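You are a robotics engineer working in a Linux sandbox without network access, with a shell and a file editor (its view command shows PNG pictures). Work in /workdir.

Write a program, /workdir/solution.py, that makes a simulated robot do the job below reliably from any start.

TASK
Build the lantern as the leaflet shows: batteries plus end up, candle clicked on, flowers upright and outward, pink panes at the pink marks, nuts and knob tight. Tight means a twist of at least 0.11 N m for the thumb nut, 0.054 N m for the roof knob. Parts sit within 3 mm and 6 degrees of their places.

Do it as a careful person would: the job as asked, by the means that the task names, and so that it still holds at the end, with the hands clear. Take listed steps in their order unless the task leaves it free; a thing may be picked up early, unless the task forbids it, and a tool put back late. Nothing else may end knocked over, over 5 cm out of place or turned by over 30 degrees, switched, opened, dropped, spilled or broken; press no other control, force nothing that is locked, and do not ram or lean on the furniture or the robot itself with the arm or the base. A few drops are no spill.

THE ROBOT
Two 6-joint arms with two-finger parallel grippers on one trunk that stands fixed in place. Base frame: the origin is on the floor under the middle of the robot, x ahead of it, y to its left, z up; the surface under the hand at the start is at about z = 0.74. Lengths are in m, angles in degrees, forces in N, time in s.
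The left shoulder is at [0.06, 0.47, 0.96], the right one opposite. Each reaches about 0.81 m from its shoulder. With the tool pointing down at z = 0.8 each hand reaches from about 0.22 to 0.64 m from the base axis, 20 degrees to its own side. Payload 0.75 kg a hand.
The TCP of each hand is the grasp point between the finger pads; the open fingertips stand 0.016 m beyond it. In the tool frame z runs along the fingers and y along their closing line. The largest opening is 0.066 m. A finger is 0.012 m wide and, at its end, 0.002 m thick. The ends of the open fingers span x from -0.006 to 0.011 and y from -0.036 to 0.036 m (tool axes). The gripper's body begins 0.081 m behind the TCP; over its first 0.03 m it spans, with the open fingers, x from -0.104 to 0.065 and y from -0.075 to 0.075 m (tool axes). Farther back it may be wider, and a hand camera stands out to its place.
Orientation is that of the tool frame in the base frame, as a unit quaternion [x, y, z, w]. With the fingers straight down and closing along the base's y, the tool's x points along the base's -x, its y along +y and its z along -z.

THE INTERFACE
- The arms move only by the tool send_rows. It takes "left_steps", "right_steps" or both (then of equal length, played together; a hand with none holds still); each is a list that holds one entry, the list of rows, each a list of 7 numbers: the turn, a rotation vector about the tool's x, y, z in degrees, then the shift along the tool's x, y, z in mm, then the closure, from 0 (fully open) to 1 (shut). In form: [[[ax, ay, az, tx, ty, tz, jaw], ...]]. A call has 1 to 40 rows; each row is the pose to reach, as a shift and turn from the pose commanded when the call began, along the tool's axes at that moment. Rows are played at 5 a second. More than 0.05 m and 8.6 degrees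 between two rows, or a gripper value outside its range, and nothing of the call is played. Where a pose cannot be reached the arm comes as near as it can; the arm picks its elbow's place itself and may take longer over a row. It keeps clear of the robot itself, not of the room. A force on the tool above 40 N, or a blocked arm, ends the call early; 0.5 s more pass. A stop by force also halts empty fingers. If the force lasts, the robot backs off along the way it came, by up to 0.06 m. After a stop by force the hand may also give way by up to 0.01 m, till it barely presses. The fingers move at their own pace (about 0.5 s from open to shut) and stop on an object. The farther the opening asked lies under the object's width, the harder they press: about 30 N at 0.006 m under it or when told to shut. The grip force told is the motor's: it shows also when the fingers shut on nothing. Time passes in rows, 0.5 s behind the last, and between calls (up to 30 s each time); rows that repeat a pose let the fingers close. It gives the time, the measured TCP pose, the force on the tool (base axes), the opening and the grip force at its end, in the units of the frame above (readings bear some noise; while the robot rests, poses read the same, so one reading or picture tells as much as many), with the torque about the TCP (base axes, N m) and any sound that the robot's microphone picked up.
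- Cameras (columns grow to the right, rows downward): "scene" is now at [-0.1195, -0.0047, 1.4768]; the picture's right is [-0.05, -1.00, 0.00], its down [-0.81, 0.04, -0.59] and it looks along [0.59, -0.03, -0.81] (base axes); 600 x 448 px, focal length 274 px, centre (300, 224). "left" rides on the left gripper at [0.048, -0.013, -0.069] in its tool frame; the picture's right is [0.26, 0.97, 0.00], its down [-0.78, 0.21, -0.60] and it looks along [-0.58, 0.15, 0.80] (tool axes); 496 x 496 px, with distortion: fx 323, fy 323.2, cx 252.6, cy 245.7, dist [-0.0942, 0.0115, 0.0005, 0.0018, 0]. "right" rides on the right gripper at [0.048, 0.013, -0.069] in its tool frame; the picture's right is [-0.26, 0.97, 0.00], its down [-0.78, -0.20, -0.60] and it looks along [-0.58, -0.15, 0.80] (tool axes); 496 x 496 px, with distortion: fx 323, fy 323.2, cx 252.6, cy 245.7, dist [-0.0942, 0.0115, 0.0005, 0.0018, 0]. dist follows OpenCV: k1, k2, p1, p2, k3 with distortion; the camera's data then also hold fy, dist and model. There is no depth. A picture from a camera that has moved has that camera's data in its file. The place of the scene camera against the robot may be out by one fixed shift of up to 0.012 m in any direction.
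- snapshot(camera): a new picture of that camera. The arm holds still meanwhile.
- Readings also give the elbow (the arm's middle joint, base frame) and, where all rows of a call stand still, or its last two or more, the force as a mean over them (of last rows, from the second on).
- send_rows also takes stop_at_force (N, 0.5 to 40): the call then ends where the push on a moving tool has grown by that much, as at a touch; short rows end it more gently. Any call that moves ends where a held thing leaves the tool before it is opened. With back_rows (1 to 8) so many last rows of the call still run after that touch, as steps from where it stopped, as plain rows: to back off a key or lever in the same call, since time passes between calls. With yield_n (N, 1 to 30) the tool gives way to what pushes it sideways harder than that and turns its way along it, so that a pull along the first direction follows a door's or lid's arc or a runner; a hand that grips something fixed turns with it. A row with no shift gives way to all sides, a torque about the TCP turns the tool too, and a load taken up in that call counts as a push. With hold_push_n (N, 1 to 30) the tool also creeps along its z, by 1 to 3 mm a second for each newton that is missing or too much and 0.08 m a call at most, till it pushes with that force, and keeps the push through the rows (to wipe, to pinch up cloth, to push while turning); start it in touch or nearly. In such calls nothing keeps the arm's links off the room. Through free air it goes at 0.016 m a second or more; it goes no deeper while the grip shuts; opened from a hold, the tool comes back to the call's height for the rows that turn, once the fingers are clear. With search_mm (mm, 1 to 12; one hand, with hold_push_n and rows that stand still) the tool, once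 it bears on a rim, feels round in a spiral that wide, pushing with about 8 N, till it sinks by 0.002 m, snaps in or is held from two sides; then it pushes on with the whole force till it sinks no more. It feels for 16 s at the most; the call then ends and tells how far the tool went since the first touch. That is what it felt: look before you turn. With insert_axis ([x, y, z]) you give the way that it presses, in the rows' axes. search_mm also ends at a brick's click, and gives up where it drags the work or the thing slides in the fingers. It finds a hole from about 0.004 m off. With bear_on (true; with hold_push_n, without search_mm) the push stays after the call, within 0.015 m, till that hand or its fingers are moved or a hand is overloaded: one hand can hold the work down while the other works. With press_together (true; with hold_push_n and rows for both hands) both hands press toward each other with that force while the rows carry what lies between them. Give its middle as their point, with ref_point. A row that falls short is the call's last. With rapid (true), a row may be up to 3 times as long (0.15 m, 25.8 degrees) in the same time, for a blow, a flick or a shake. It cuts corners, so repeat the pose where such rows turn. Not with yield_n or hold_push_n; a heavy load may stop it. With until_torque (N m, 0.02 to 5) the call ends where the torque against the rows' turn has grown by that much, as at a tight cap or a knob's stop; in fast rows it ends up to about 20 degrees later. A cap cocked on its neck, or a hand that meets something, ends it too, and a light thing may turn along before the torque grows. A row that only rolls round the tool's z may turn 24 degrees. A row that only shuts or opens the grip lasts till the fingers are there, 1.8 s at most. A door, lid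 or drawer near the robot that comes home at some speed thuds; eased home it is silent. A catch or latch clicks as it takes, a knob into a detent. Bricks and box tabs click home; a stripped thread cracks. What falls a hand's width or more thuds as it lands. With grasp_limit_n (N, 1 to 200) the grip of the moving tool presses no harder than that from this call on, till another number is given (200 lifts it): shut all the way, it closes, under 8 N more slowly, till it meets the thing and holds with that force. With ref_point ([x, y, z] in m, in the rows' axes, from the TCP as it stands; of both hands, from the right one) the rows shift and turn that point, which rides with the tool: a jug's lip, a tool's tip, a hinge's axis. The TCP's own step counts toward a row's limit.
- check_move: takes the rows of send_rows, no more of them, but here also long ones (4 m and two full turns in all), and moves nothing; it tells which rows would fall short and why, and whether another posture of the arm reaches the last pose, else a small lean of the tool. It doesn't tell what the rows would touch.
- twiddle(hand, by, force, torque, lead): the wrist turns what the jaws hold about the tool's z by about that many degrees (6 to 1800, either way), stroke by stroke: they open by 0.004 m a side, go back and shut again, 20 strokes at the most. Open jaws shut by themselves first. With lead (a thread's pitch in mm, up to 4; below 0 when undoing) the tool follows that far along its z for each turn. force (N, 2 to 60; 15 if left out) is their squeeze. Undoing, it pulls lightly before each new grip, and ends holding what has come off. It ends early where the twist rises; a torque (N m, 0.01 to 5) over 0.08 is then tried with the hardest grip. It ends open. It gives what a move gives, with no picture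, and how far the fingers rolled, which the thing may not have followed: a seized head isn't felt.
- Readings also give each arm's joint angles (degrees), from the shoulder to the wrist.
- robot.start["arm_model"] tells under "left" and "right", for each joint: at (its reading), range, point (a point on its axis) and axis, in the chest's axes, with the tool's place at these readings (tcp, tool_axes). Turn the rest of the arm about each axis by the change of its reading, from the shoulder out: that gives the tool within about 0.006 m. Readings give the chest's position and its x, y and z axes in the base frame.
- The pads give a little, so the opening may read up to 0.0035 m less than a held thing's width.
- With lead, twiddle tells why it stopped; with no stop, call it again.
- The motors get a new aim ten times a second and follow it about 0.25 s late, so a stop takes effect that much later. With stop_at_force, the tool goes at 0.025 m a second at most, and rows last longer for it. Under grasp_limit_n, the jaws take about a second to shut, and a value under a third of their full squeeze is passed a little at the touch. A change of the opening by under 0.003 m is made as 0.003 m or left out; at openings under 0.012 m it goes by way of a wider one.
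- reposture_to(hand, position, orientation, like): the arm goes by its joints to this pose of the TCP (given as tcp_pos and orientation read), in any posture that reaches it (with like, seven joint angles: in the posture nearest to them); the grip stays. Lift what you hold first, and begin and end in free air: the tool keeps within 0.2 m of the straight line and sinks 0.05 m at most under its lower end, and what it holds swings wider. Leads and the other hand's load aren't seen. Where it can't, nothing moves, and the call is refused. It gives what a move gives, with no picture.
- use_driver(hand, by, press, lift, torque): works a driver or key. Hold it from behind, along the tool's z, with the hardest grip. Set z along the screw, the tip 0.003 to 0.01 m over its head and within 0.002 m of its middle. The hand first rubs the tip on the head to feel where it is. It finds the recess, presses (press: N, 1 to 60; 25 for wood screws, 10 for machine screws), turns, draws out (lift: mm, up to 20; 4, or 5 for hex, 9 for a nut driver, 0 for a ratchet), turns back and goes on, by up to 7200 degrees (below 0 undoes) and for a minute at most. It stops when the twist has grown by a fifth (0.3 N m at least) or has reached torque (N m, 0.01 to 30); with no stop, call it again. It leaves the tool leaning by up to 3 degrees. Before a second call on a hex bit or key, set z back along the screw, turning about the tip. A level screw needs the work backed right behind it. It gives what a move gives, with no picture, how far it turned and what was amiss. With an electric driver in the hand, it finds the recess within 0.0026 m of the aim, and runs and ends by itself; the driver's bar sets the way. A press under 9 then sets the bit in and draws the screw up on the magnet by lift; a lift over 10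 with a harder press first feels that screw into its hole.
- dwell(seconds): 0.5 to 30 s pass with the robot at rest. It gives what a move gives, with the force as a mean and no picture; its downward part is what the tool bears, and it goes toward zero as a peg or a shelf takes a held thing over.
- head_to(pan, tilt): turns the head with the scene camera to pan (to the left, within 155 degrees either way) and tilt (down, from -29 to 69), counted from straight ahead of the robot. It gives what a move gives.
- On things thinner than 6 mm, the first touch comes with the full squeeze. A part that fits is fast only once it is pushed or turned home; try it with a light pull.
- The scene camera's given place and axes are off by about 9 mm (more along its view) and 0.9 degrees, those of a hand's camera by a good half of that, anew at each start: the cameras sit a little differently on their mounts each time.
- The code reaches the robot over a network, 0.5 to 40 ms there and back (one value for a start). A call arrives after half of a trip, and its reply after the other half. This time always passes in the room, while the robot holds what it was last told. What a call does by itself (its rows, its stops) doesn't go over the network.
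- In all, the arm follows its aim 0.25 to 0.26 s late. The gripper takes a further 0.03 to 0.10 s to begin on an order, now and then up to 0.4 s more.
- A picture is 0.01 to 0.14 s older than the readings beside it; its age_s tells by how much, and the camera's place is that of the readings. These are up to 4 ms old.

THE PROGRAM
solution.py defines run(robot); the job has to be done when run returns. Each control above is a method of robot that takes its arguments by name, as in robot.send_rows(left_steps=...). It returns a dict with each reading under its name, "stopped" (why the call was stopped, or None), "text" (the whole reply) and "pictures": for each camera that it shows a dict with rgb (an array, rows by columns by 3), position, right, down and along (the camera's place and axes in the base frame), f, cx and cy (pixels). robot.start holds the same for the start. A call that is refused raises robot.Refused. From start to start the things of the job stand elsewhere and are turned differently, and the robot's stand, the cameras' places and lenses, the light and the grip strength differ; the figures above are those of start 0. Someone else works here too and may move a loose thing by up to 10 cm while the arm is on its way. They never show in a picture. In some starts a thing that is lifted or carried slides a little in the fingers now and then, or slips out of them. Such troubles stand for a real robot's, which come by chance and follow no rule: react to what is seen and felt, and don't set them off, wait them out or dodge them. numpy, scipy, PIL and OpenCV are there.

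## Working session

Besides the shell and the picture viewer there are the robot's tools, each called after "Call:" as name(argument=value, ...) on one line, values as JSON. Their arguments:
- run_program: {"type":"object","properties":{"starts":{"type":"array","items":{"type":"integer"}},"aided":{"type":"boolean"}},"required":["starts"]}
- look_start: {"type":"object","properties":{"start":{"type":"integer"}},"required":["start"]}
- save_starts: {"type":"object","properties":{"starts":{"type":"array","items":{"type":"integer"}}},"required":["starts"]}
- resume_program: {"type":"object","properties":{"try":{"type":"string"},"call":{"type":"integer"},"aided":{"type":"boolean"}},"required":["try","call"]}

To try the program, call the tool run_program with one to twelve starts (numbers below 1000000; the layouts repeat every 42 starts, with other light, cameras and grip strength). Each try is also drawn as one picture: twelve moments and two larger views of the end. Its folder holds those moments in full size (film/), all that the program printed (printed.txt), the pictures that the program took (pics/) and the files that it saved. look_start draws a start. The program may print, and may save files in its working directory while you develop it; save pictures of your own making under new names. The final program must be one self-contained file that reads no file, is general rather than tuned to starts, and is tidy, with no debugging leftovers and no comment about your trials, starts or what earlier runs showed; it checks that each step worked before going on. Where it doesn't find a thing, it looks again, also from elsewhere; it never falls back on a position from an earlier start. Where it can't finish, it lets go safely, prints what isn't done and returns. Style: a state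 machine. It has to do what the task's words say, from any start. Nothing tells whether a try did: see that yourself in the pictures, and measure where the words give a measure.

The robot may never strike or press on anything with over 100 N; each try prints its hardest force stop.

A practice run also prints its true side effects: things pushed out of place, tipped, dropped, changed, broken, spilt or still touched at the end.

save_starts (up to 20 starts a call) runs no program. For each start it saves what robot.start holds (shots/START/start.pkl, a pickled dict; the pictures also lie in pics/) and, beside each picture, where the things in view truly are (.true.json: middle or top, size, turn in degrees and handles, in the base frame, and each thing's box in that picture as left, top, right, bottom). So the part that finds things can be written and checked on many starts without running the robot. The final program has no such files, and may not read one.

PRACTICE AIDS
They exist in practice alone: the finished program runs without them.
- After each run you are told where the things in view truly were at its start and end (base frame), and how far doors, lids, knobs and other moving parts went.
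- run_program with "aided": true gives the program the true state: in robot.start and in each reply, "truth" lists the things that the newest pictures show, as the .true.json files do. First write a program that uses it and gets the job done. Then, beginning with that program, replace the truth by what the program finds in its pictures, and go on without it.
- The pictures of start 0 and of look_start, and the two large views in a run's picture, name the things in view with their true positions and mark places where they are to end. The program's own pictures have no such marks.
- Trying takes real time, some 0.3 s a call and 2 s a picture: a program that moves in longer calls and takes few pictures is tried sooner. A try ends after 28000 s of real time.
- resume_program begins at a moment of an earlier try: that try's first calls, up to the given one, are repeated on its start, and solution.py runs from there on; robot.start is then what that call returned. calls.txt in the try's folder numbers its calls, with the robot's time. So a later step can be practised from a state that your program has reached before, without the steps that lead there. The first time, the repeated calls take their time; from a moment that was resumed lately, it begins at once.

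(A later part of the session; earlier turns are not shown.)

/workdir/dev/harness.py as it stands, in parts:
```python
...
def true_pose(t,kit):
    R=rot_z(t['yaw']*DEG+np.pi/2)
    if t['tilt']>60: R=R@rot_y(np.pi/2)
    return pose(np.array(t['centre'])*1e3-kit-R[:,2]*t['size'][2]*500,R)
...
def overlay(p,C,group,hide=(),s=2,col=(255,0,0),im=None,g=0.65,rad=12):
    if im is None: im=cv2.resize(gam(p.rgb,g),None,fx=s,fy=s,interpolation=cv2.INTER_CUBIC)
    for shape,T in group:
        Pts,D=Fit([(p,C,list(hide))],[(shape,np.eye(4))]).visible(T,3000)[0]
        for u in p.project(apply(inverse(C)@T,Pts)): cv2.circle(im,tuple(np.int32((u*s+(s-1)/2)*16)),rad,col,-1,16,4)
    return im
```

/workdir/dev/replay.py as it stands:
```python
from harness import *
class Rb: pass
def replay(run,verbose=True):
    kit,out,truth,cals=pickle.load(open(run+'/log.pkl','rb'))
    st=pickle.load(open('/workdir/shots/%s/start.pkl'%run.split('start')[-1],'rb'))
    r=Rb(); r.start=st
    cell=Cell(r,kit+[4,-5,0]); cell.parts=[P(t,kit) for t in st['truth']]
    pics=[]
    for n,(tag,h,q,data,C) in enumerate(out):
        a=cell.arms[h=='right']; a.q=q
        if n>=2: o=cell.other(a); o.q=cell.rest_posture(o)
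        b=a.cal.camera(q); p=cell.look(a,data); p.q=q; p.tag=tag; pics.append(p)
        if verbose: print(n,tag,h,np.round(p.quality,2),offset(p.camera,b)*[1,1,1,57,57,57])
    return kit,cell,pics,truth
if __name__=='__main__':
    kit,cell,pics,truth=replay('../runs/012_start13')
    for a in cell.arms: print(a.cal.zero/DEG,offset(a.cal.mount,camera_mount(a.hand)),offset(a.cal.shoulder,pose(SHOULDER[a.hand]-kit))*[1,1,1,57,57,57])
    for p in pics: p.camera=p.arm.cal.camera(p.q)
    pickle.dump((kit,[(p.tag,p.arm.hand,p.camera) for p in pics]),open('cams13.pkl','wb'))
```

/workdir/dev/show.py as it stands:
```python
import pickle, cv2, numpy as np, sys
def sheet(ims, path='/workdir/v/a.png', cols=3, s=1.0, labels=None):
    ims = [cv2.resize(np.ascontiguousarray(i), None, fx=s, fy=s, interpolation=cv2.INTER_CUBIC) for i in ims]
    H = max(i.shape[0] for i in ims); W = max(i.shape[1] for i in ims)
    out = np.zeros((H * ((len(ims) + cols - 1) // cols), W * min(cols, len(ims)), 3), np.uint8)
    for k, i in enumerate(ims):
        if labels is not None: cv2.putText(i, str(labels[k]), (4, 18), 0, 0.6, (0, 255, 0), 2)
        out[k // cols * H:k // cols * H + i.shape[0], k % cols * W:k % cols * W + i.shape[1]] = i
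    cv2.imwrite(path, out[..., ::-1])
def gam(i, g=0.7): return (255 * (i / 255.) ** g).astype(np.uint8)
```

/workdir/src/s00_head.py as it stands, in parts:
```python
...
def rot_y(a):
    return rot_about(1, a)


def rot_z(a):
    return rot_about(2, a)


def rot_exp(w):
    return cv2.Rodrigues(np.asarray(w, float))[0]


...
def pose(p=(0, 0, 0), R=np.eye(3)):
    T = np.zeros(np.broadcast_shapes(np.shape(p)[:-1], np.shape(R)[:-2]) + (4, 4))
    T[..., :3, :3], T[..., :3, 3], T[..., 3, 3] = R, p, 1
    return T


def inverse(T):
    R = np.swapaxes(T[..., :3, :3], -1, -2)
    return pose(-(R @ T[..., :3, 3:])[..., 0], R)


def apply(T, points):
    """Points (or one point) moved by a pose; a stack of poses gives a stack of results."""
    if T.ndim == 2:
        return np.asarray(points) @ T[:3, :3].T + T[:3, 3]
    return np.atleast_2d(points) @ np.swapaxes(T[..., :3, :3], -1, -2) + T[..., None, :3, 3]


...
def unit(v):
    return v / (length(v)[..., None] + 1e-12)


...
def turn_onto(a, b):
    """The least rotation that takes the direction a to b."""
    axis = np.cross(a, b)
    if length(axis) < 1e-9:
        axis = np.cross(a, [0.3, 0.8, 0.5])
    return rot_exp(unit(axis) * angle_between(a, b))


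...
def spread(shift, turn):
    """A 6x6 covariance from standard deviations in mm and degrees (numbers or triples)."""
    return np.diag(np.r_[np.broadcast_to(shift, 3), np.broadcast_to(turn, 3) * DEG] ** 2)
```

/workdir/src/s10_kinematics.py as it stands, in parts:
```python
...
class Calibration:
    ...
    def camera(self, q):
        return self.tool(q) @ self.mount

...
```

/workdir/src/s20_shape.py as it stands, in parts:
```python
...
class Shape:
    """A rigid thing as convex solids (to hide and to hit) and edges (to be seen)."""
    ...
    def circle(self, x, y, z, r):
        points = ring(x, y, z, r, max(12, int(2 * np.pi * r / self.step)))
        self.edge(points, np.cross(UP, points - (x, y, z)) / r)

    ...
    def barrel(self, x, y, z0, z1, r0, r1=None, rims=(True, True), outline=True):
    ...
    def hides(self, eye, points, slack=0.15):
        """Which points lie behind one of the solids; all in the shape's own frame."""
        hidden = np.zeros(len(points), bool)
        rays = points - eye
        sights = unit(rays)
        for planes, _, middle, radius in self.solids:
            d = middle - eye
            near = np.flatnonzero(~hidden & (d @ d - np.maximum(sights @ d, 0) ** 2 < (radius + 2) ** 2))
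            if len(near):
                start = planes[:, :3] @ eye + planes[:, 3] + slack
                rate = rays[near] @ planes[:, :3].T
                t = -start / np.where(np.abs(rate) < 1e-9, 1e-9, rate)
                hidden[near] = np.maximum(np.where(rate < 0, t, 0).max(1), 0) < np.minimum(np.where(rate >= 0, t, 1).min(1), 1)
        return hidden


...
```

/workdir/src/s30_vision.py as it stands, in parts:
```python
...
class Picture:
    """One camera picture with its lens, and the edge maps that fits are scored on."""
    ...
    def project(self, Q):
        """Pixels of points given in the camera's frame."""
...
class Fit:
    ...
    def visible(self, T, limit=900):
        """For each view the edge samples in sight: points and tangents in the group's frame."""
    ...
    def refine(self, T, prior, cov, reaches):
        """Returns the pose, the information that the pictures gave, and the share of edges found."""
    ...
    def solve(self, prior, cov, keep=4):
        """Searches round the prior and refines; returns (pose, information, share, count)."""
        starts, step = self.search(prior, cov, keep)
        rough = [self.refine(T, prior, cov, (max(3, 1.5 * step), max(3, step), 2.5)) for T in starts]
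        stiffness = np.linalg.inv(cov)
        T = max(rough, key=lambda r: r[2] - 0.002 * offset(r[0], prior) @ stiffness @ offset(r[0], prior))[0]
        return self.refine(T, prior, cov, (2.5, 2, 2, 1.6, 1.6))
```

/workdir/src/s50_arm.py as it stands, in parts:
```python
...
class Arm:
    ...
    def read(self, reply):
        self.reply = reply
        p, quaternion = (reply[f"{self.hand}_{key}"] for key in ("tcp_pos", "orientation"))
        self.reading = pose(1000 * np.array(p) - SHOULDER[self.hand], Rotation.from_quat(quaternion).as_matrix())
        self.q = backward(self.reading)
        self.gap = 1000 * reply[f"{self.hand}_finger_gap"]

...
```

```bash
cd /workdir/dev; sed -i "s/for t in st\['truth'\]\]/for t in truth]/" replay.py; python replay.py
```

```text
0 start left [0. 0.] [ 5.15  2.21  3.8  -0.22  0.09  0.45]
1 start right [0. 0.] [-3.6   2.15  5.64  0.17  0.03 -0.11]
2 base left [0. 0.] [ 0.04 -0.    0.02  0.    0.02  0.01]
3 base left [0. 0.] [ 0.02  0.05  0.03 -0.01  0.    0.  ]
4 base left [0. 0.] [ 0.04  0.02 -0.04 -0.    0.    0.  ]
5 base left [0. 0.] [-0.02  0.01  0.    0.    0.    0.  ]
6 roof left [0. 0.] [ 0.03  0.02 -0.03  0.    0.   -0.  ]
7 roof left [0. 0.] [ 0.    0.01  0.    0.    0.   -0.  ]
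8 roof left [0. 0.] [ 0.01 -0.    0.05  0.   -0.   -0.  ]
9 frame left [0. 0.] [ 0.01 -0.02 -0.01  0.   -0.    0.  ]
10 frame left [0. 0.] [ 0.01  0.   -0.01  0.    0.   -0.  ]
11 frame left [0. 0.] [ 0.    0.01  0.03 -0.   -0.    0.  ]
12 leaflet left [0. 0.] [ 0.    0.    0.01 -0.    0.    0.  ]
13 leaflet left [0. 0.] [ 0.01 -0.03 -0.02 -0.    0.    0.  ]
14 stand left [0. 0.] [ 0.06 -0.01  0.07  0.   -0.    0.  ]
15 stand left [0. 0.] [ 0.01 -0.   -0.   -0.   -0.   -0.  ]
16 base right [0. 0.] [ 0.    0.04  0.   -0.02 -0.01 -0.02]
17 base right [0. 0.] [-0.03 -0.    0.05 -0.02 -0.02  0.  ]
18 base right [0. 0.] [ 0.03  0.01 -0.04 -0.    0.01 -0.  ]
19 base right [0. 0.] [-0.02 -0.01  0.01 -0.    0.    0.  ]
20 battery holder right [0. 0.] [ 0.01  0.05 -0.01  0.    0.    0.01]
21 battery holder right [0. 0.] [-0.    0.01  0.03 -0.    0.   -0.01]
22 battery holder right [0. 0.] [ 0.05 -0.03  0.06 -0.    0.    0.  ]
23 battery holder right [0. 0.] [ 0.01 -0.01 -0.07 -0.    0.    0.  ]
24 candle right [0. 0.] [ 0.01 -0.01 -0.    0.   -0.   -0.  ]
25 candle right [0. 0.] [ 0.02 -0.01 -0.02 -0.    0.    0.  ]
26 candle right [0. 0.] [ 0.   -0.01  0.07 -0.    0.   -0.  ]
27 candle right [0. 0.] [ 0.   -0.01  0.02 -0.    0.    0.  ]
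28 battery right [0. 0.] [ 0.01 -0.01  0.02  0.    0.   -0.  ]
29 battery right [0. 0.] [-0.01 -0.01  0.01  0.   -0.   -0.  ]
30 battery right [0. 0.] [-0.   -0.    0.02  0.    0.   -0.  ]
31 battery right [0. 0.] [-0.   -0.   -0.02  0.   -0.   -0.  ]
32 thumb nut right [0. 0.] [ 0.02  0.07 -0.03 -0.   -0.    0.  ]
33 thumb nut right [0. 0.] [ 0.01 -0.01  0.01  0.    0.    0.  ]
34 thumb nut right [0. 0.] [ 0.02 -0.01 -0.01 -0.    0.    0.  ]
35 thumb nut right [0. 0.] [ 0. -0.  0.  0. -0.  0.]
36 rack right [0. 0.] [ 0.02 -0.01 -0.01  0.    0.   -0.  ]
37 rack right [0. 0.] [-0.01 -0.03  0.04 -0.    0.    0.  ]
[0. 0. 0. 0. 0. 0.] [-5.15  2.26 -3.92  0.    0.   -0.01] [-4.  5.  0.  0.  0.  0.]
[0. 0. 0. 0. 0. 0.] [ 3.68  2.1  -5.65 -0.   -0.    0.  ] [-4.  5.  0.  0.  0.  0.]
```

```bash
cd /workdir/dev; cat > t.py <<'E'
from harness import *
kit,out,truth,cals=pickle.load(open('../runs/012_start13/log.pkl','rb'))
print(kit)
for t in truth: print(t['name'],true_pose(t,kit)[:3,3],t['size'],t['tilt'],t['yaw'])
for o in out[:4]: print(o[2]/DEG,o[4][:3,3])
E
python t.py
```

```text
[480.   0. 751.]
battery holder [-219.   46.   -4.] [0.054, 0.054, 0.046] 25 -128.0
battery [-216. -185.  -11.] [0.014, 0.014, 0.05] 0 125.0
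battery [ 125. -124.  -11.] [0.014, 0.014, 0.05] 0 -123.0
corner post [ 65. 150.   0.] [0.022, 0.022, 0.12] 0 -90.0
corner post [ 65. 210.   0.] [0.022, 0.022, 0.12] 0 -90.0
corner post [ 65. 270.   0.] [0.022, 0.022, 0.12] 0 -90.0
corner post [ 65. 330.   0.] [0.022, 0.022, 0.12] 0 -90.0
pink flower pane [  73.  -180.    -0.5] [0.087, 0.003, 0.113] 2 -90.0
blue flower pane [  73.  -310.    -0.5] [0.087, 0.003, 0.113] 2 -90.0
pink flower pane [   3.  -180.    -0.5] [0.087, 0.003, 0.113] 2 -90.0
blue flower pane [   3.  -310.    -0.5] [0.087, 0.003, 0.113] 2 -90.0
top frame [-90. 300.  14.] [0.132, 0.132, 0.006] 0 -90.0
lantern roof [-175.   163.    -0.5] [0.092, 0.092, 0.055] 0 -104.0
candle [ -70.71 -172.17   27.  ] [0.054, 0.054, 0.085] 90 156.0
thumb nut [-145.  -78.    0.] [0.023, 0.023, 0.012] 0 5.0
thumb nut [-155. -190.    0.] [0.023, 0.023, 0.012] 0 90.0
[-51.13  12.33  80.27  -0.01  88.3  -51.01] [-197.42  134.82  343.72]
[60.12 11.34 74.2   0.05 95.29 59.89] [-266.98  -92.24  385.53]
[-41.24  40.34  51.08 -20.    79.35 -41.68] [-71.79  56.64 274.93]
[ -15.93   45.26   61.81  -61.54   73.69 -110.97] [103.99 180.83 244.04]
```

```bash
cd /workdir; python - <<'E'
s=open('src/s20_shape.py').read()
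s=s.replace('''            if len(near):
                start = planes[:, :3] @ eye + planes[:, 3] + slack
                rate''','''            start = planes[:, :3] @ eye + planes[:, 3] + slack
            if len(near) and start.max() > 12:
                rate''')
s=s.replace('''"""Which points lie behind one of the solids; all in the shape's own frame."""''','''"""Which points lie behind one of the solids, but for one that houses the eye; all in the shape's frame."""''')
open('src/s20_shape.py','w').write(s)
E
cd dev; python replay.py
```

```text
0 start left [  0.77 554.  ] [ 9.26 -3.72  0.98  2.21 -1.73 -0.39]
1 start right [  0.71 653.  ] [-0.91  1.62  1.94 -2.12 -3.03  1.03]
2 base left [  0.77 554.  ] [ 0.   -1.28 -0.6   0.05  0.16 -0.02]
3 base left [  0.72 831.  ] [ 1.5   0.43  2.33 -0.12 -0.21  0.14]
4 base left [  0.7 758. ] [ 0.17 -0.31  0.63 -0.03 -0.1  -0.02]
5 base left [  0.68 720.  ] [-0.09  0.43 -0.17 -0.03 -0.   -0.04]
6 roof left [  0.73 133.  ] [ 0.18  0.11 -0.04 -0.   -0.   -0.04]
7 roof left [  0.66 451.  ] [-0.17  0.04  0.04  0.04  0.06  0.02]
8 roof left [ 0.7 22. ] [0. 0. 0. 0. 0. 0.]
9 frame left [  0.55 471.  ] [-0.09  0.17  0.35  0.09 -0.07 -0.  ]
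10 frame left [ 0.8 37. ] [0. 0. 0. 0. 0. 0.]
11 frame left [ 0.67 28.  ] [0. 0. 0. 0. 0. 0.]
12 leaflet left [ 0.67 97.  ] [ 0.11 -0.13  0.17 -0.04 -0.01 -0.1 ]
13 leaflet left [  0.58 131.  ] [-0.12  0.15  0.2  -0.05 -0.05  0.15]
14 stand left [ 0.64 22.  ] [0. 0. 0. 0. 0. 0.]
15 stand left [ 0.85 27.  ] [0. 0. 0. 0. 0. 0.]
16 base right [  0.75 532.  ] [ 0.18  0.43 -0.56  0.02  0.01 -0.02]
17 base right [  0.75 816.  ] [ 1.09 -0.19  0.68 -0.11  0.04 -0.06]
18 base right [  0.76 760.  ] [-0.7  -0.37 -0.18  0.2  -0.02  0.07]
19 base right [  0.68 766.  ] [-0.18 -0.26 -0.36 -0.04  0.02  0.04]
20 battery holder right [  0.68 141.  ] [-0.36 -0.44  0.26 -0.05  0.06 -0.02]
21 battery holder right [  0.73 689.  ] [-0.    0.37 -0.05  0.01 -0.04  0.03]
22 battery holder right [ 0.8 97. ] [0.04 0.22 0.12 0.04 0.07 0.03]
23 battery holder right [  0.76 397.  ] [-0.18 -0.34 -0.36 -0.02 -0.03 -0.02]
24 candle right [ 0.71 55.  ] [0. 0. 0. 0. 0. 0.]
25 candle right [  0.47 249.  ] [-0.04  0.05  0.   -0.01 -0.01  0.01]
26 candle right [  0.8 202. ] [-0.08 -0.12 -0.11 -0.01  0.05  0.01]
27 candle right [ 0.4 37. ] [0. 0. 0. 0. 0. 0.]
28 battery right [  0.81 397.  ] [ 0.22 -0.17  0.21 -0.04 -0.1  -0.02]
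29 battery right [  0.81 411.  ] [ 0.08 -0.02  0.11 -0.   -0.01  0.  ]
30 battery right [  0.83 416.  ] [ 0.04 -0.03  0.06 -0.   -0.01 -0.  ]
31 battery right [  0.82 416.  ] [ 0.02 -0.    0.04  0.   -0.02 -0.  ]
32 thumb nut right [  0.59 389.  ] [-0.47  0.57 -0.01  0.11  0.06  0.03]
33 thumb nut right [  0.89 146.  ] [ 0.11 -0.04  0.05 -0.02 -0.01 -0.01]
34 thumb nut right [  0.65 225.  ] [-0.06 -0.02 -0.06 -0.01  0.02  0.  ]
35 thumb nut right [ 0.48 31.  ] [0. 0. 0. 0. 0. 0.]
36 rack right [ 0.22 12.  ] [0. 0. 0. 0. 0. 0.]
37 rack right [  0.78 636.  ] [-0.13  0.14 -0.23  0.06  0.04  0.04]
[-0.56  0.17  0.2   2.67  0.36 -0.07] [-5.16  2.2  -3.8   0.    0.   -0.01] [ 2.34 -1.99 -0.22  0.17 -0.35 -0.33]
[ 0.71  0.23 -0.13 -3.58  0.06 -0.36] [ 3.73  2.2  -5.58 -0.    0.    0.  ] [-0.65  2.69  0.42 -0.26 -0.19  0.42]
```

```bash
cd /workdir/dev; cat > meas.py <<'E'
from harness import *
kit,out,truth,_=pickle.load(open('../runs/012_start13/log.pkl','rb'))
cams=pickle.load(open('cams13.pkl','rb'))[1]
def pic(n):
    p=Picture(out[n][3]); p.camera=cams[n][2]; return p
def crop(n,centre,half,group=(),px=480,g=0.6,col=(255,0,0)):
    p=pic(n); Q=apply(inverse(p.camera),centre); uv=p.project(Q); r=half*p.focal[0]/Q[2]; s=px/(2*r)
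    M=np.array([[s,0,px/2-s*uv[0]],[0,s,px/2-s*uv[1]]])
    im=cv2.warpAffine(gam(p.rgb,g),M,(px,px),flags=cv2.INTER_CUBIC)
    for shape,T in group:
        Pts,D=Fit([(p,p.camera,[])],[(shape,np.eye(4))]).visible(T,3000)[0]
        for u in p.project(apply(inverse(p.camera)@T,Pts)): cv2.circle(im,tuple(np.int32((M@[*u,1])*16)),14,col,-1,16,4)
    return im
def side(n,T,half,zc,px=480,g=0.6,grid=10):
    """Picture resampled onto the plane through the part's axis that faces the camera."""
    p=pic(n); eye=apply(inverse(T),p.camera[:3,3]); u=unit(np.cross(UP,eye))
    a=np.linspace(-half,half,px); X,Z=np.meshgrid(a,zc-a)
    W=X[...,None]*u+Z[...,None]*UP
    uv=p.project(apply(inverse(p.camera)@T,W.reshape(-1,3))).reshape(px,px,2).astype(np.float32)
    im=cv2.remap(gam(p.rgb,g),uv[...,0],uv[...,1],cv2.INTER_CUBIC)
    for x in np.arange(-200,200,grid):
        for z in np.arange(-200,200,grid):
            if abs(x)<half and abs(z-zc)<half: cv2.drawMarker(im,(int((x+half)/2/half*(px-1)),int((zc+half-z)/2/half*(px-1))),(255,0,0) if x and z else (0,255,0),0,5)
    return im
E
cat > t.py <<'E'
from meas import *
h=truth[0]; c=np.array(h['centre'])*1e3-kit
sheet([crop(n,c,45,px=520) for n in (20,21,22,23)],cols=2)
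E
python t.py
```

```text
(no output)
```

View /workdir/v/a.png

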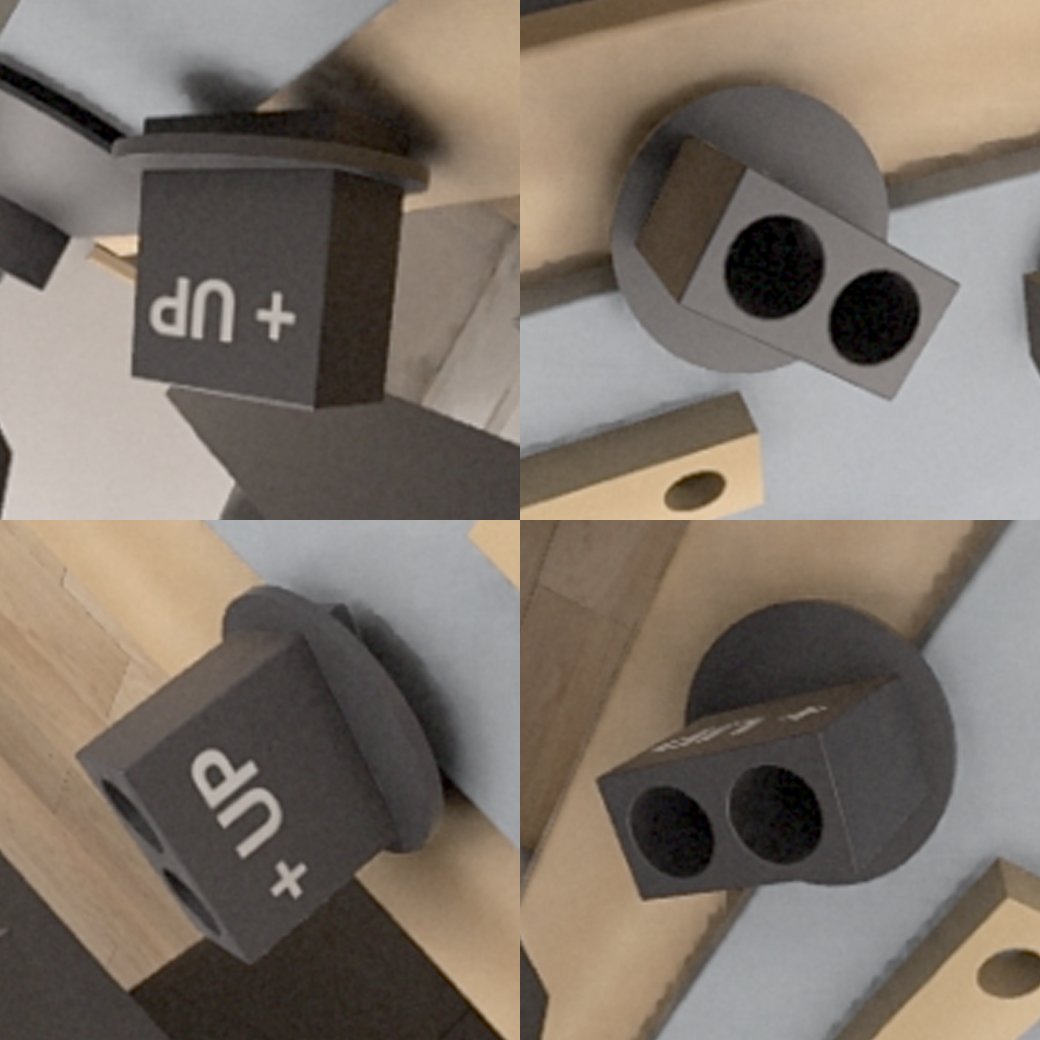

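```bash
cd /workdir/dev; cat >> meas.py <<'E'
def fitdims(make,x,views,T,cov,steps=(1.5,.7,.3,.15),names=None):
    x=np.array(x,float); vs=[(p,p.camera,[]) for p in views]
    def score(x,T,it=(2,1.6)):
        f=Fit(vs,[(make(*x),np.eye(4))]); T2,_,sh,n=f.refine(T,T,cov,it); return sh,T2
    T=Fit(vs,[(make(*x),np.eye(4))]).solve(T,cov,8)[0]
    best,T=score(x,T)
    for st in steps:
        for rep in range(3):
            better=False
            for i in range(len(x)):
                for d in(st,-st,2*st,-2*st):
                    y=x.copy(); y[i]+=d; s,T2=score(y,T)
                    if s>best+1e-4: best,x,T=s,y,T2; better=True; break
            if not better: break
    print('dims',x.round(2),'share',round(best,2),'pose',T[:3,3],T[:3,2]); return x,T
E
cat > t.py <<'E'
from meas import *
h=truth[0]; c=np.array(h['centre'])*1e3-kit
def make(fx,fy,z1,z2,r,bx,by,yb,rb):
    s=Shape(1.5); s.box(0,0,0,z1,fx,fy); s.barrel(0,0,z1,z2,r,outline=False); s.box(0,0,z2,46,bx,by)
    for y in(-yb,yb): s.circle(0,y,46,rb)
    return s
V=[pic(n) for n in (20,21,22,23)]; x0=[22,40,5,8,27,22,40,9,7.5]
best=None
for az in range(0,360,45):
    R=rot_exp(25*DEG*np.array([np.cos(az*DEG),np.sin(az*DEG),0]))@rot_z((h['yaw']+90)*DEG)
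    r=Fit([(p,p.camera,[]) for p in V],[(make(*x0),np.eye(4))]).solve(pose(c-23*R[:,2],R),spread(2,8))
    if best is None or r[2]>best[2]: best=r
x,T=fitdims(make,x0,V,best[0],spread(1,2)); print(apply(T,(0,0,23)),c,np.arccos(T[2,2])/DEG)
ims=[crop(n,c,45,[(make(*x),T)],px=380) for n in (20,22)]
t=[t for t in truth if t['name']=='candle'][0]; c=np.array(t['centre'])*1e3-kit
ims+=[crop(n,c,55,px=380) for n in (24,25,26,27)]
t=[t for t in truth if t['name']=='lantern roof'][0]; T=true_pose(t,kit)
ims+=[side(n,T,55,25,px=380) for n in (6,7,8)]
sheet(ims)
E
python t.py
```

```text
Traceback (most recent call last):
  File "/workdir/dev/t.py", line 13, in <module>
    x,T=fitdims(make,x0,V,best[0],spread(1,2)); print(apply(T,(0,0,23)),c,np.arccos(T[2,2])/DEG)
        ~~~~~~~^^^^^^^^^^^^^^^^^^^^^^^^^^^^^^^
  File "/workdir/dev/meas.py", line 36, in fitdims
    y=x.copy(); y[i]+=d; s,T2=score(y,T)
                              ~~~~~^^^^^
  File "/workdir/dev/meas.py", line 28, in score
    f=Fit(vs,[(make(*x),np.eye(4))]); T2,_,sh,n=f.refine(T,T,cov,it); return sh,T2
               ~~~~^^^^
  File "/workdir/dev/t.py", line 4, in make
    s=Shape(1.5); s.box(0,0,0,z1,fx,fy); s.barrel(0,0,z1,z2,r,outline=False); s.box(0,0,z2,46,bx,by)
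                                         ~~~~~~~~^^^^^^^^^^^^^^^^^^^^^^^^^^^
  File "/workdir/src/s20_shape.py", line 74, in barrel
    self.solid(np.vstack([ring(x, y, z0, r0, n), ring(x, y, z1, r1, n)]), 8.0)
    ~~~~~~~~~~^^^^^^^^^^^^^^^^^^^^^^^^^^^^^^^^^^^^^^^^^^^^^^^^^^^^^^^^^^^^^^^^
  File "/workdir/src/s20_shape.py", line 31, in solid
    hull = ConvexHull(corners)
  File "scipy/spatial/_qhull.pyx", line 2492, in scipy.spatial._qhull.ConvexHull.__init__
  File "scipy/spatial/_qhull.pyx", line 356, in scipy.spatial._qhull._Qhull.__init__
scipy.spatial._qhull.QhullError: QH6154 Qhull precision error: Initial simplex is flat (facet 1 is coplanar with the interior point)

While executing:  | qhull i Qt
Options selected for Qhull 2020.2.r 2020/08/31:
  run-id 169901888  incidence  Qtriangulate  _pre-merge  _zero-centrum
  _max-width 54  Error-roundoff 3.7e-14  _one-merge 2.6e-13
  _near-inside 1.3e-12  Visible-distance 7.5e-14  U-max-coplanar 7.5e-14
  Width-outside 1.5e-13  _wide-facet 4.5e-13  _maxoutside 3e-13

The input to qhull appears to be less than 3 dimensional, or a
computation has overflowed.

Qhull could not construct a clearly convex simplex from points:
- p4(v4): 1.7e-15    27     8
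- p12(v3): -5e-15   -27     8
- p0(v2):    27     0     8
- p8(v1):   -27 3.3e-15     8

The center point is coplanar with a facet, or a vertex is coplanar
with a neighboring facet.  The maximum round off error for
computing distances is 3.7e-14.  The center point, facets and distances
to the center point are as follows:

center point -8.882e-16 8.266e-16        8

facet p12 p0 p8 distance=    0
facet p4 p0 p8 distance=    0
facet p4 p12 p8 distance=    0
facet p4 p12 p0 distance=    0

These points either have a maximum or minimum x-coordinate, or
they maximize the determinant for k coordinates.  Trial points
are first selected from points that maximize a coordinate.

The min and max coordinates for each dimension are:
  0:       -27        27  difference=   54
  1:       -27        27  difference=   54
  2:         8         8  difference=    0

If the input should be full dimensional, you have several options that
may determine an initial simplex:
  - use 'QJ'  to joggle the input and make it full dimensional
  - use 'QbB' to scale the points to the unit cube
  - use 'QR0' to randomly rotate the input for different maximum points
  - use 'Qs'  to search all points for the initial simplex
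  - use 'En'  to specify a maximum roundoff error less than 3.7e-14.
  - trace execution with 'T3' to see the determinant for each point.

If the input is lower dimensional:
  - use 'QJ' to joggle the input and make it full dimensional
  - use 'Qbk:0Bk:0' to delete coordinate k from the input.  You should
    pick the coordinate with the least range.  The hull will have the
    correct topology.
  - determine the flat containing the points, rotate the points
    into a coordinate plane, and delete the other coordinates.
  - add one or more points to make the input full dimensional.
```

View /workdir/v/a.png

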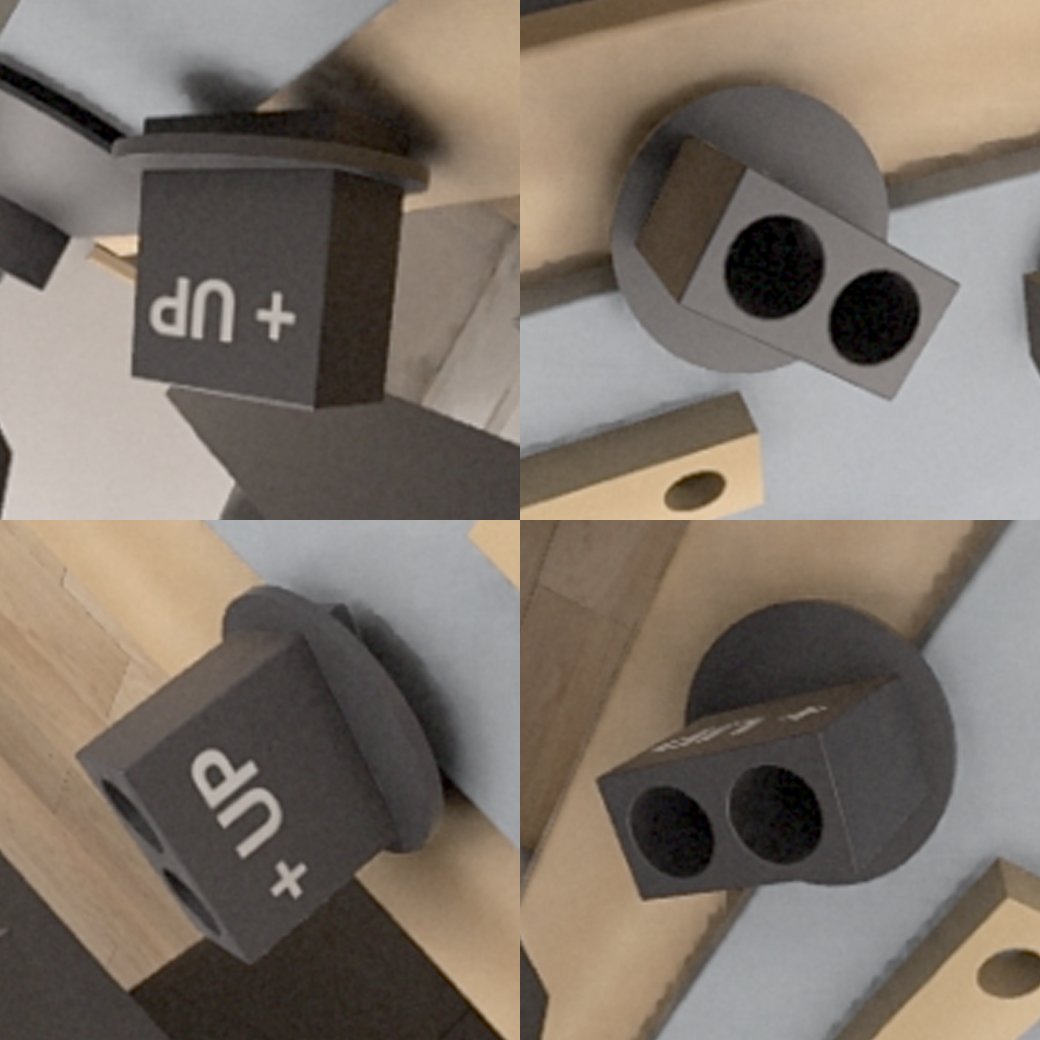

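```bash
cd /workdir/dev; sed -i 's/s=Shape(1.5); s.box(0,0,0,z1,fx,fy)/z2=max(z2,z1+.3); s=Shape(1.5); s.box(0,0,0,z1,fx,fy)/' t.py; rm ../v/a.png; python t.py 2>&1 | tail -4
```

```text
dims [21.65 39.7   8.95  7.65 27.   21.7  40.7   9.55  7.8 ] share 0.56 pose [-209.32   45.93   -2.47] [-0.43  0.    0.9 ]
[-219.11   46.02   18.34] [-219.   46.   19.] 25.197175344443746
```

View /workdir/v/a.png

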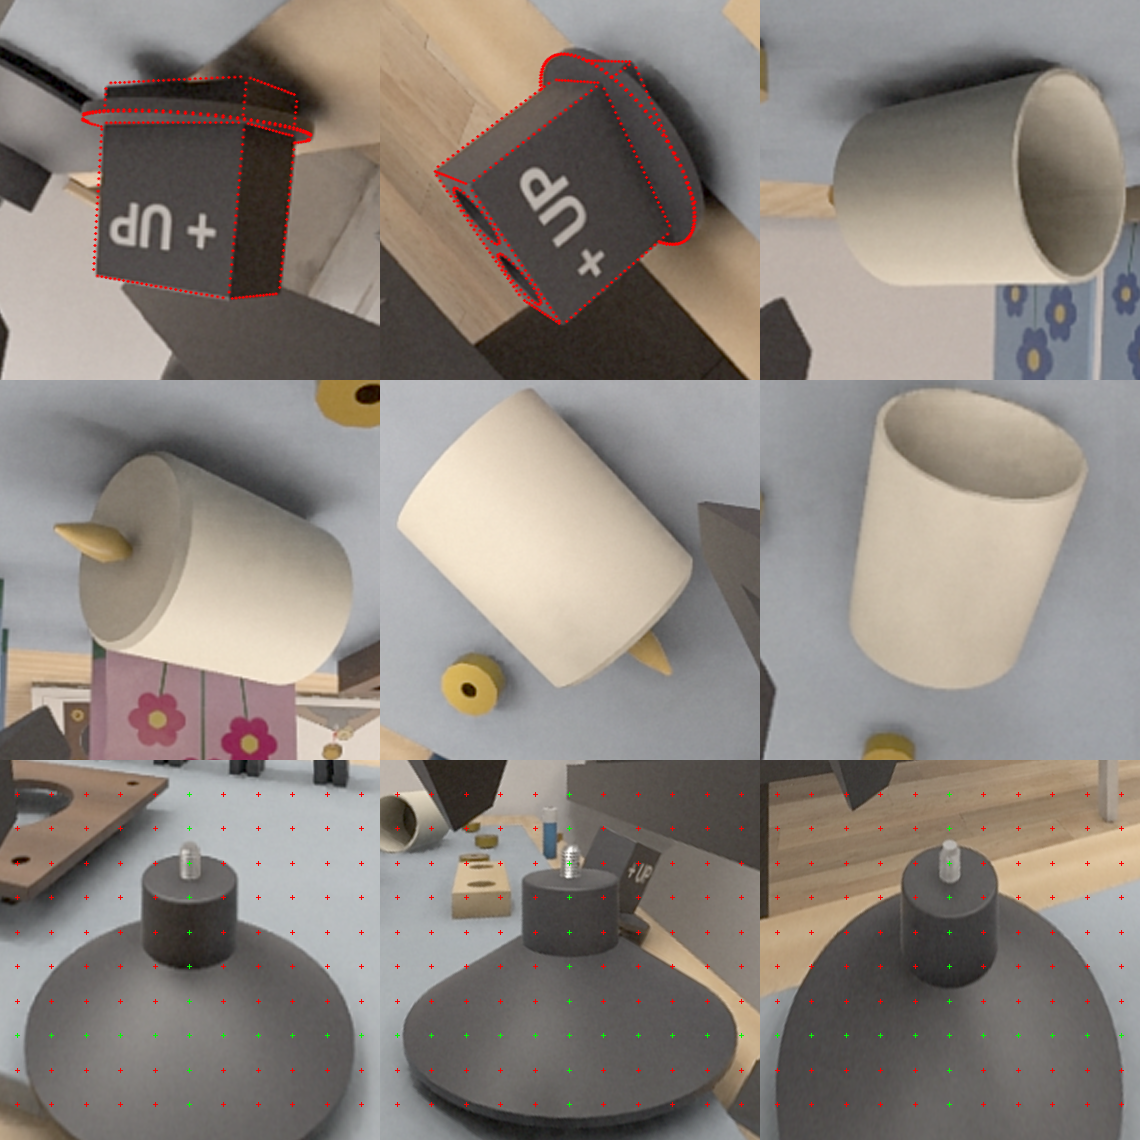

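```bash
cd /workdir/dev; cat > t.py <<'E'
from meas import *
ims=[]
h=truth[0]; c=np.array(h['centre'])*1e3-kit
def make(fx,fy,z1,bx,by,yb,rb,top):
    s=Shape(1.5); s.box(0,0,0,z1,fx,fy); s.barrel(0,0,z1,z1+3,27,outline=False); s.box(0,0,z1+3,top,bx,by)
    for y in(-yb,yb): s.circle(0,y,top,rb)
    return s
V=[pic(n) for n in (20,21,22,23)]
R=turn_onto(UP,np.array([-.43,0,.9]))@rot_z((h['yaw']+90)*DEG)
x,T=fitdims(make,[22,40,6,22,40.5,9.5,7.8,46],V,pose(c-23*R[:,2],R),spread(1,3),(.5,.25));print(apply(T,(0,0,23))-c)
ims+=[crop(n,c,40,[(make(*x),T)],px=380) for n in (20,22)]
t=[t for t in truth if t['name']=='candle'][0]; c=np.array(t['centre'])*1e3-kit
def make(r,ri,h,r2,h2):
    s=Shape(); s.barrel(0,0,0,h,r); s.circle(0,0,0,ri); s.barrel(0,0,h,h+h2,r,r2,rims=(False,True),outline=False); return s
V=[pic(n) for n in (24,25,26,27)]
best=max((Fit([(p,p.camera,[]) for p in V],[(make(27,25,63,25,3),np.eye(4))]).solve(pose(c-42.5*R[:,2],R),spread(2,8)) for R in [rot_z(a*DEG)@rot_y(np.pi/2) for a in range(0,360,20)]),key=lambda r:r[2])
x,T=fitdims(make,[27,25,63,25,3],V,best[0],spread(1,2),(1,.5,.25)); print(apply(T,(0,0,42.5))-c,t['yaw'])
ims+=[crop(25,c,52,[(make(*x),T)],px=380),side(26,T,48,42,px=380),crop(24,c,52,[(make(*x),T)],px=380)]
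t=[t for t in truth if t['name']=='lantern roof'][0]; T=true_pose(t,kit)
def make(r0,z0,z1,zn,rn,zt):
    s=Shape(); s.barrel(0,0,0,z0,r0,rims=(True,False),outline=False); s.barrel(0,0,z0,z0+z1,46,outline=False); s.barrel(0,0,z0+z1,zn,46,rn,rims=(False,False)); s.barrel(0,0,zn,zt,rn); s.barrel(0,0,zt,53,2.9,rims=(False,False)); return s
V=[pic(n) for n in (6,7,8)]
x,T=fitdims(make,[35,4,2.5,26,13.7,45],V,T,spread(1,1),(1,.5,.25))
ims+=[crop(n,T[:3,3]+(0,0,25),55,[(make(*x),T)],px=380) for n in (6,7)]
ims+=[crop(7,T[:3,3]+(0,0,5),55,px=380,g=.35),side(7,T,12,48,px=380,grid=2)]
sheet(ims)
E
rm ../v/a.png; python t.py 2>&1 | tail -8
```

```text
dims [19.75 40.    5.75 21.75 40.75  9.5   7.8  45.5 ] share 0.58 pose [-209.43   45.95   -2.04] [-0.43  0.    0.9 ]
[-0.24  0.04 -0.23]
dims [27.   26.75 63.25 23.5   2.75] share 0.64 pose [ -70.63 -172.11   27.28] [-0.4  -0.92  0.  ]
[ 0.26 -0.01  0.41] 156.0
dims [36.25  4.75  2.25 27.   13.7  44.75] share 0.68 pose [-174.96  162.98    0.82] [0. 0. 1.]
```

View /workdir/v/a.png

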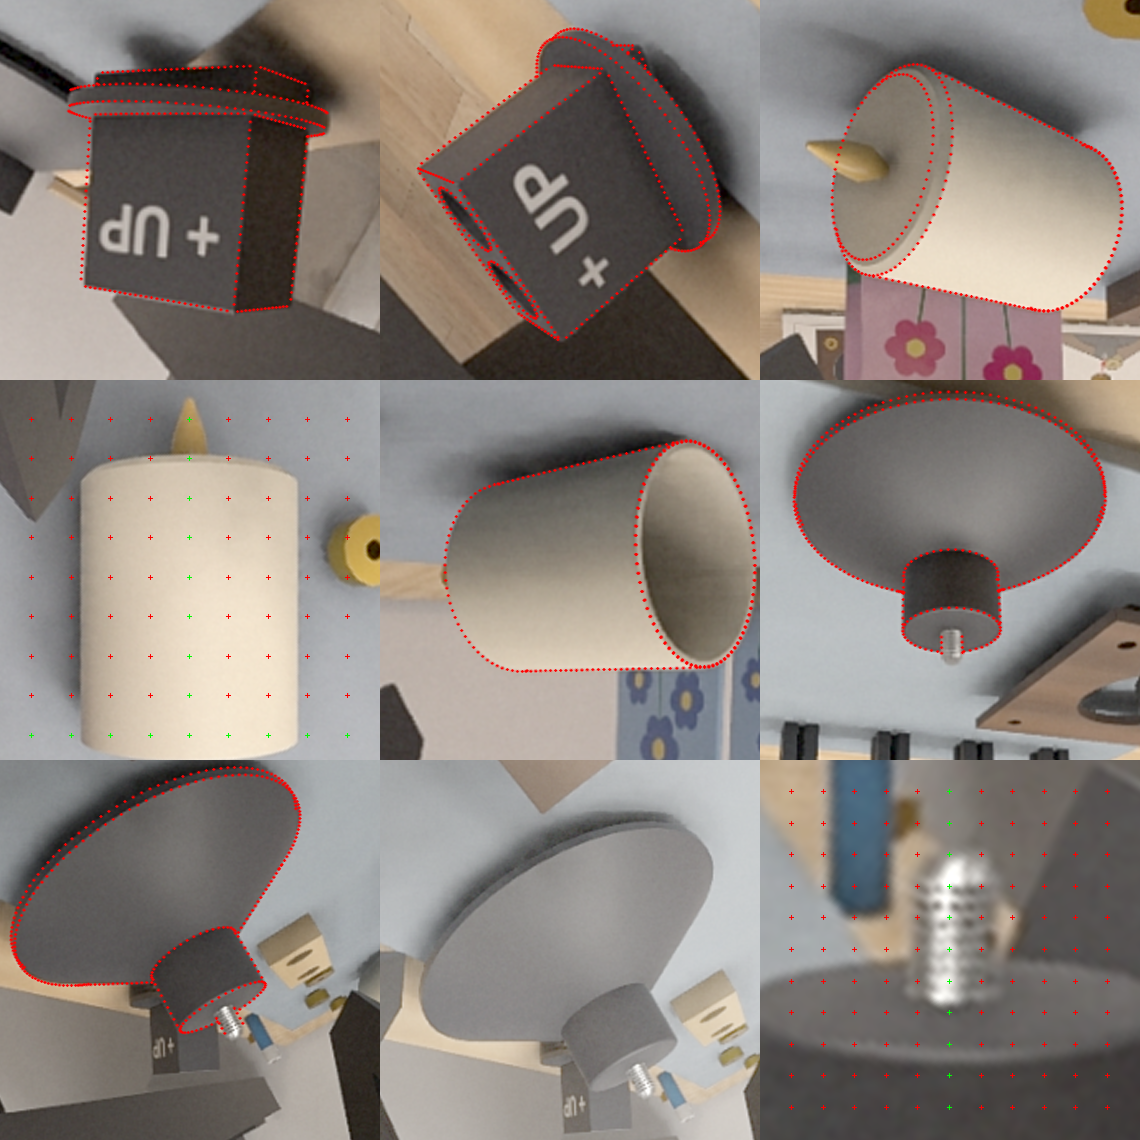

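```bash
cd /workdir/dev; cat > t.py <<'E'
from meas import *
ims=[]
T=true_pose([t for t in truth if t['name']=='battery'][-1],kit)
ims+=[side(n,T,30,25,px=380,grid=5) for n in (28,31)]
T=true_pose([t for t in truth if t['name']=='thumb nut'][-1],kit)
ims+=[side(32,T,16,6,px=380,grid=4),crop(35,T[:3,3]+(0,0,6),18,px=380)]
ims+=[crop(n,np.array([-90,300,10.]),85,px=380,g=.45) for n in (9,10,11)]
ims+=[crop(36,np.array([3,-310,10.]),65,px=380),cv2.resize(gam(pic(37).rgb),(380,380))]
sheet(ims)
E
rm ../v/a.png; python t.py 2>&1 | tail -8
```

```text
(no output)
```

View /workdir/v/a.png

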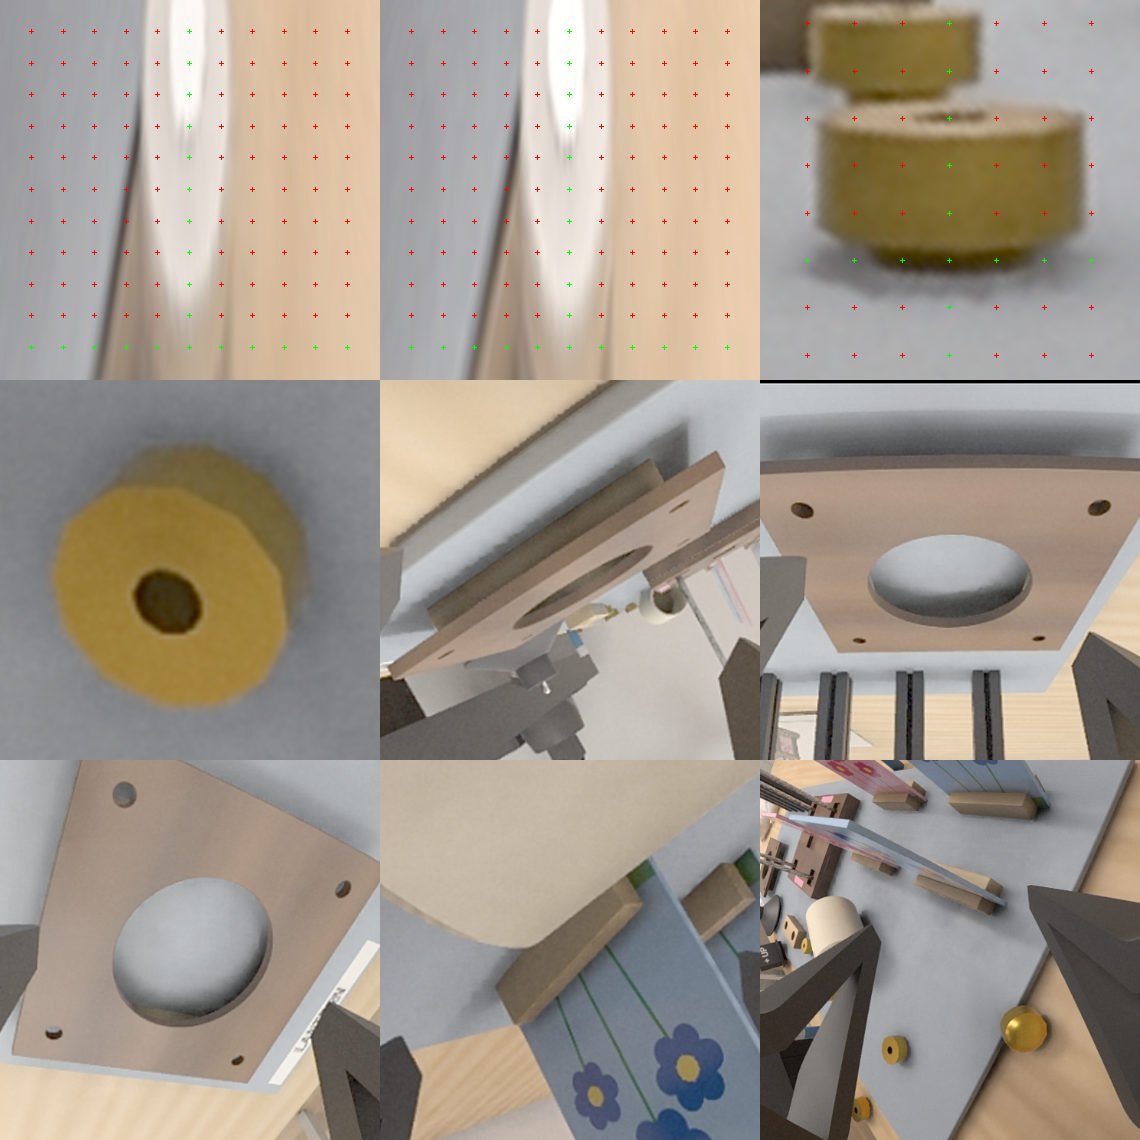

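```bash
cd /workdir/dev; cat > t.py <<'E'
from meas import *
I=np.eye(4)
def rack(w,g,L,h):
    s=Shape(2)
    for x,y in itertools.product((3,73),(-180,-310)):
        for k in(-1,1): s.box(x+k*(g+w/2),y,0,h,w,L)
    return s
V=[pic(n) for n in (36,37,17,18,19)]
x,T=fitdims(rack,[8,2.5,70,14],V,I,spread(.01,.01),(2,1,.5))
ims=[overlay(pic(n),pic(n).camera,[(rack(*x),I)],s=1,rad=8) for n in(37,)]
def rails(y,w,L):
    s=Shape(2); s.box(-90,300,14,20,132,132)
    for k in(-1,1): s.box(-90,300+k*y,0,14,L,w)
    return s
V=[pic(n) for n in (9,10,11)]
x,T=fitdims(rails,[48,12,100],V,I,spread(.01,.01),(4,2,1,.5))
ims+=[overlay(pic(n),pic(n).camera,[(rails(*x),I)],s=1,rad=8,g=.4) for n in(9,)]
room=Shape(6); room.box(272,0,-11,260,115,380); room.box(-12-kit[0],-kit[1],-11,845-751,375,1400)
ims+=[overlay(pic(n),pic(n).camera,[(room,I)],s=1,rad=12) for n in(12,13,14,15)]
sheet(ims,s=.8)
E
rm ../v/a.png; python t.py 2>&1 | tail -8
```

```text
dims [ 8.5  0.  69.  17.5] share 0.25 pose [ 0. -0.  0.] [-0.  0.  1.]
dims [51.5 17.  93.5] share 0.67 pose [ 0.01 -0.01 -0.  ] [-0.  0.  1.]
```

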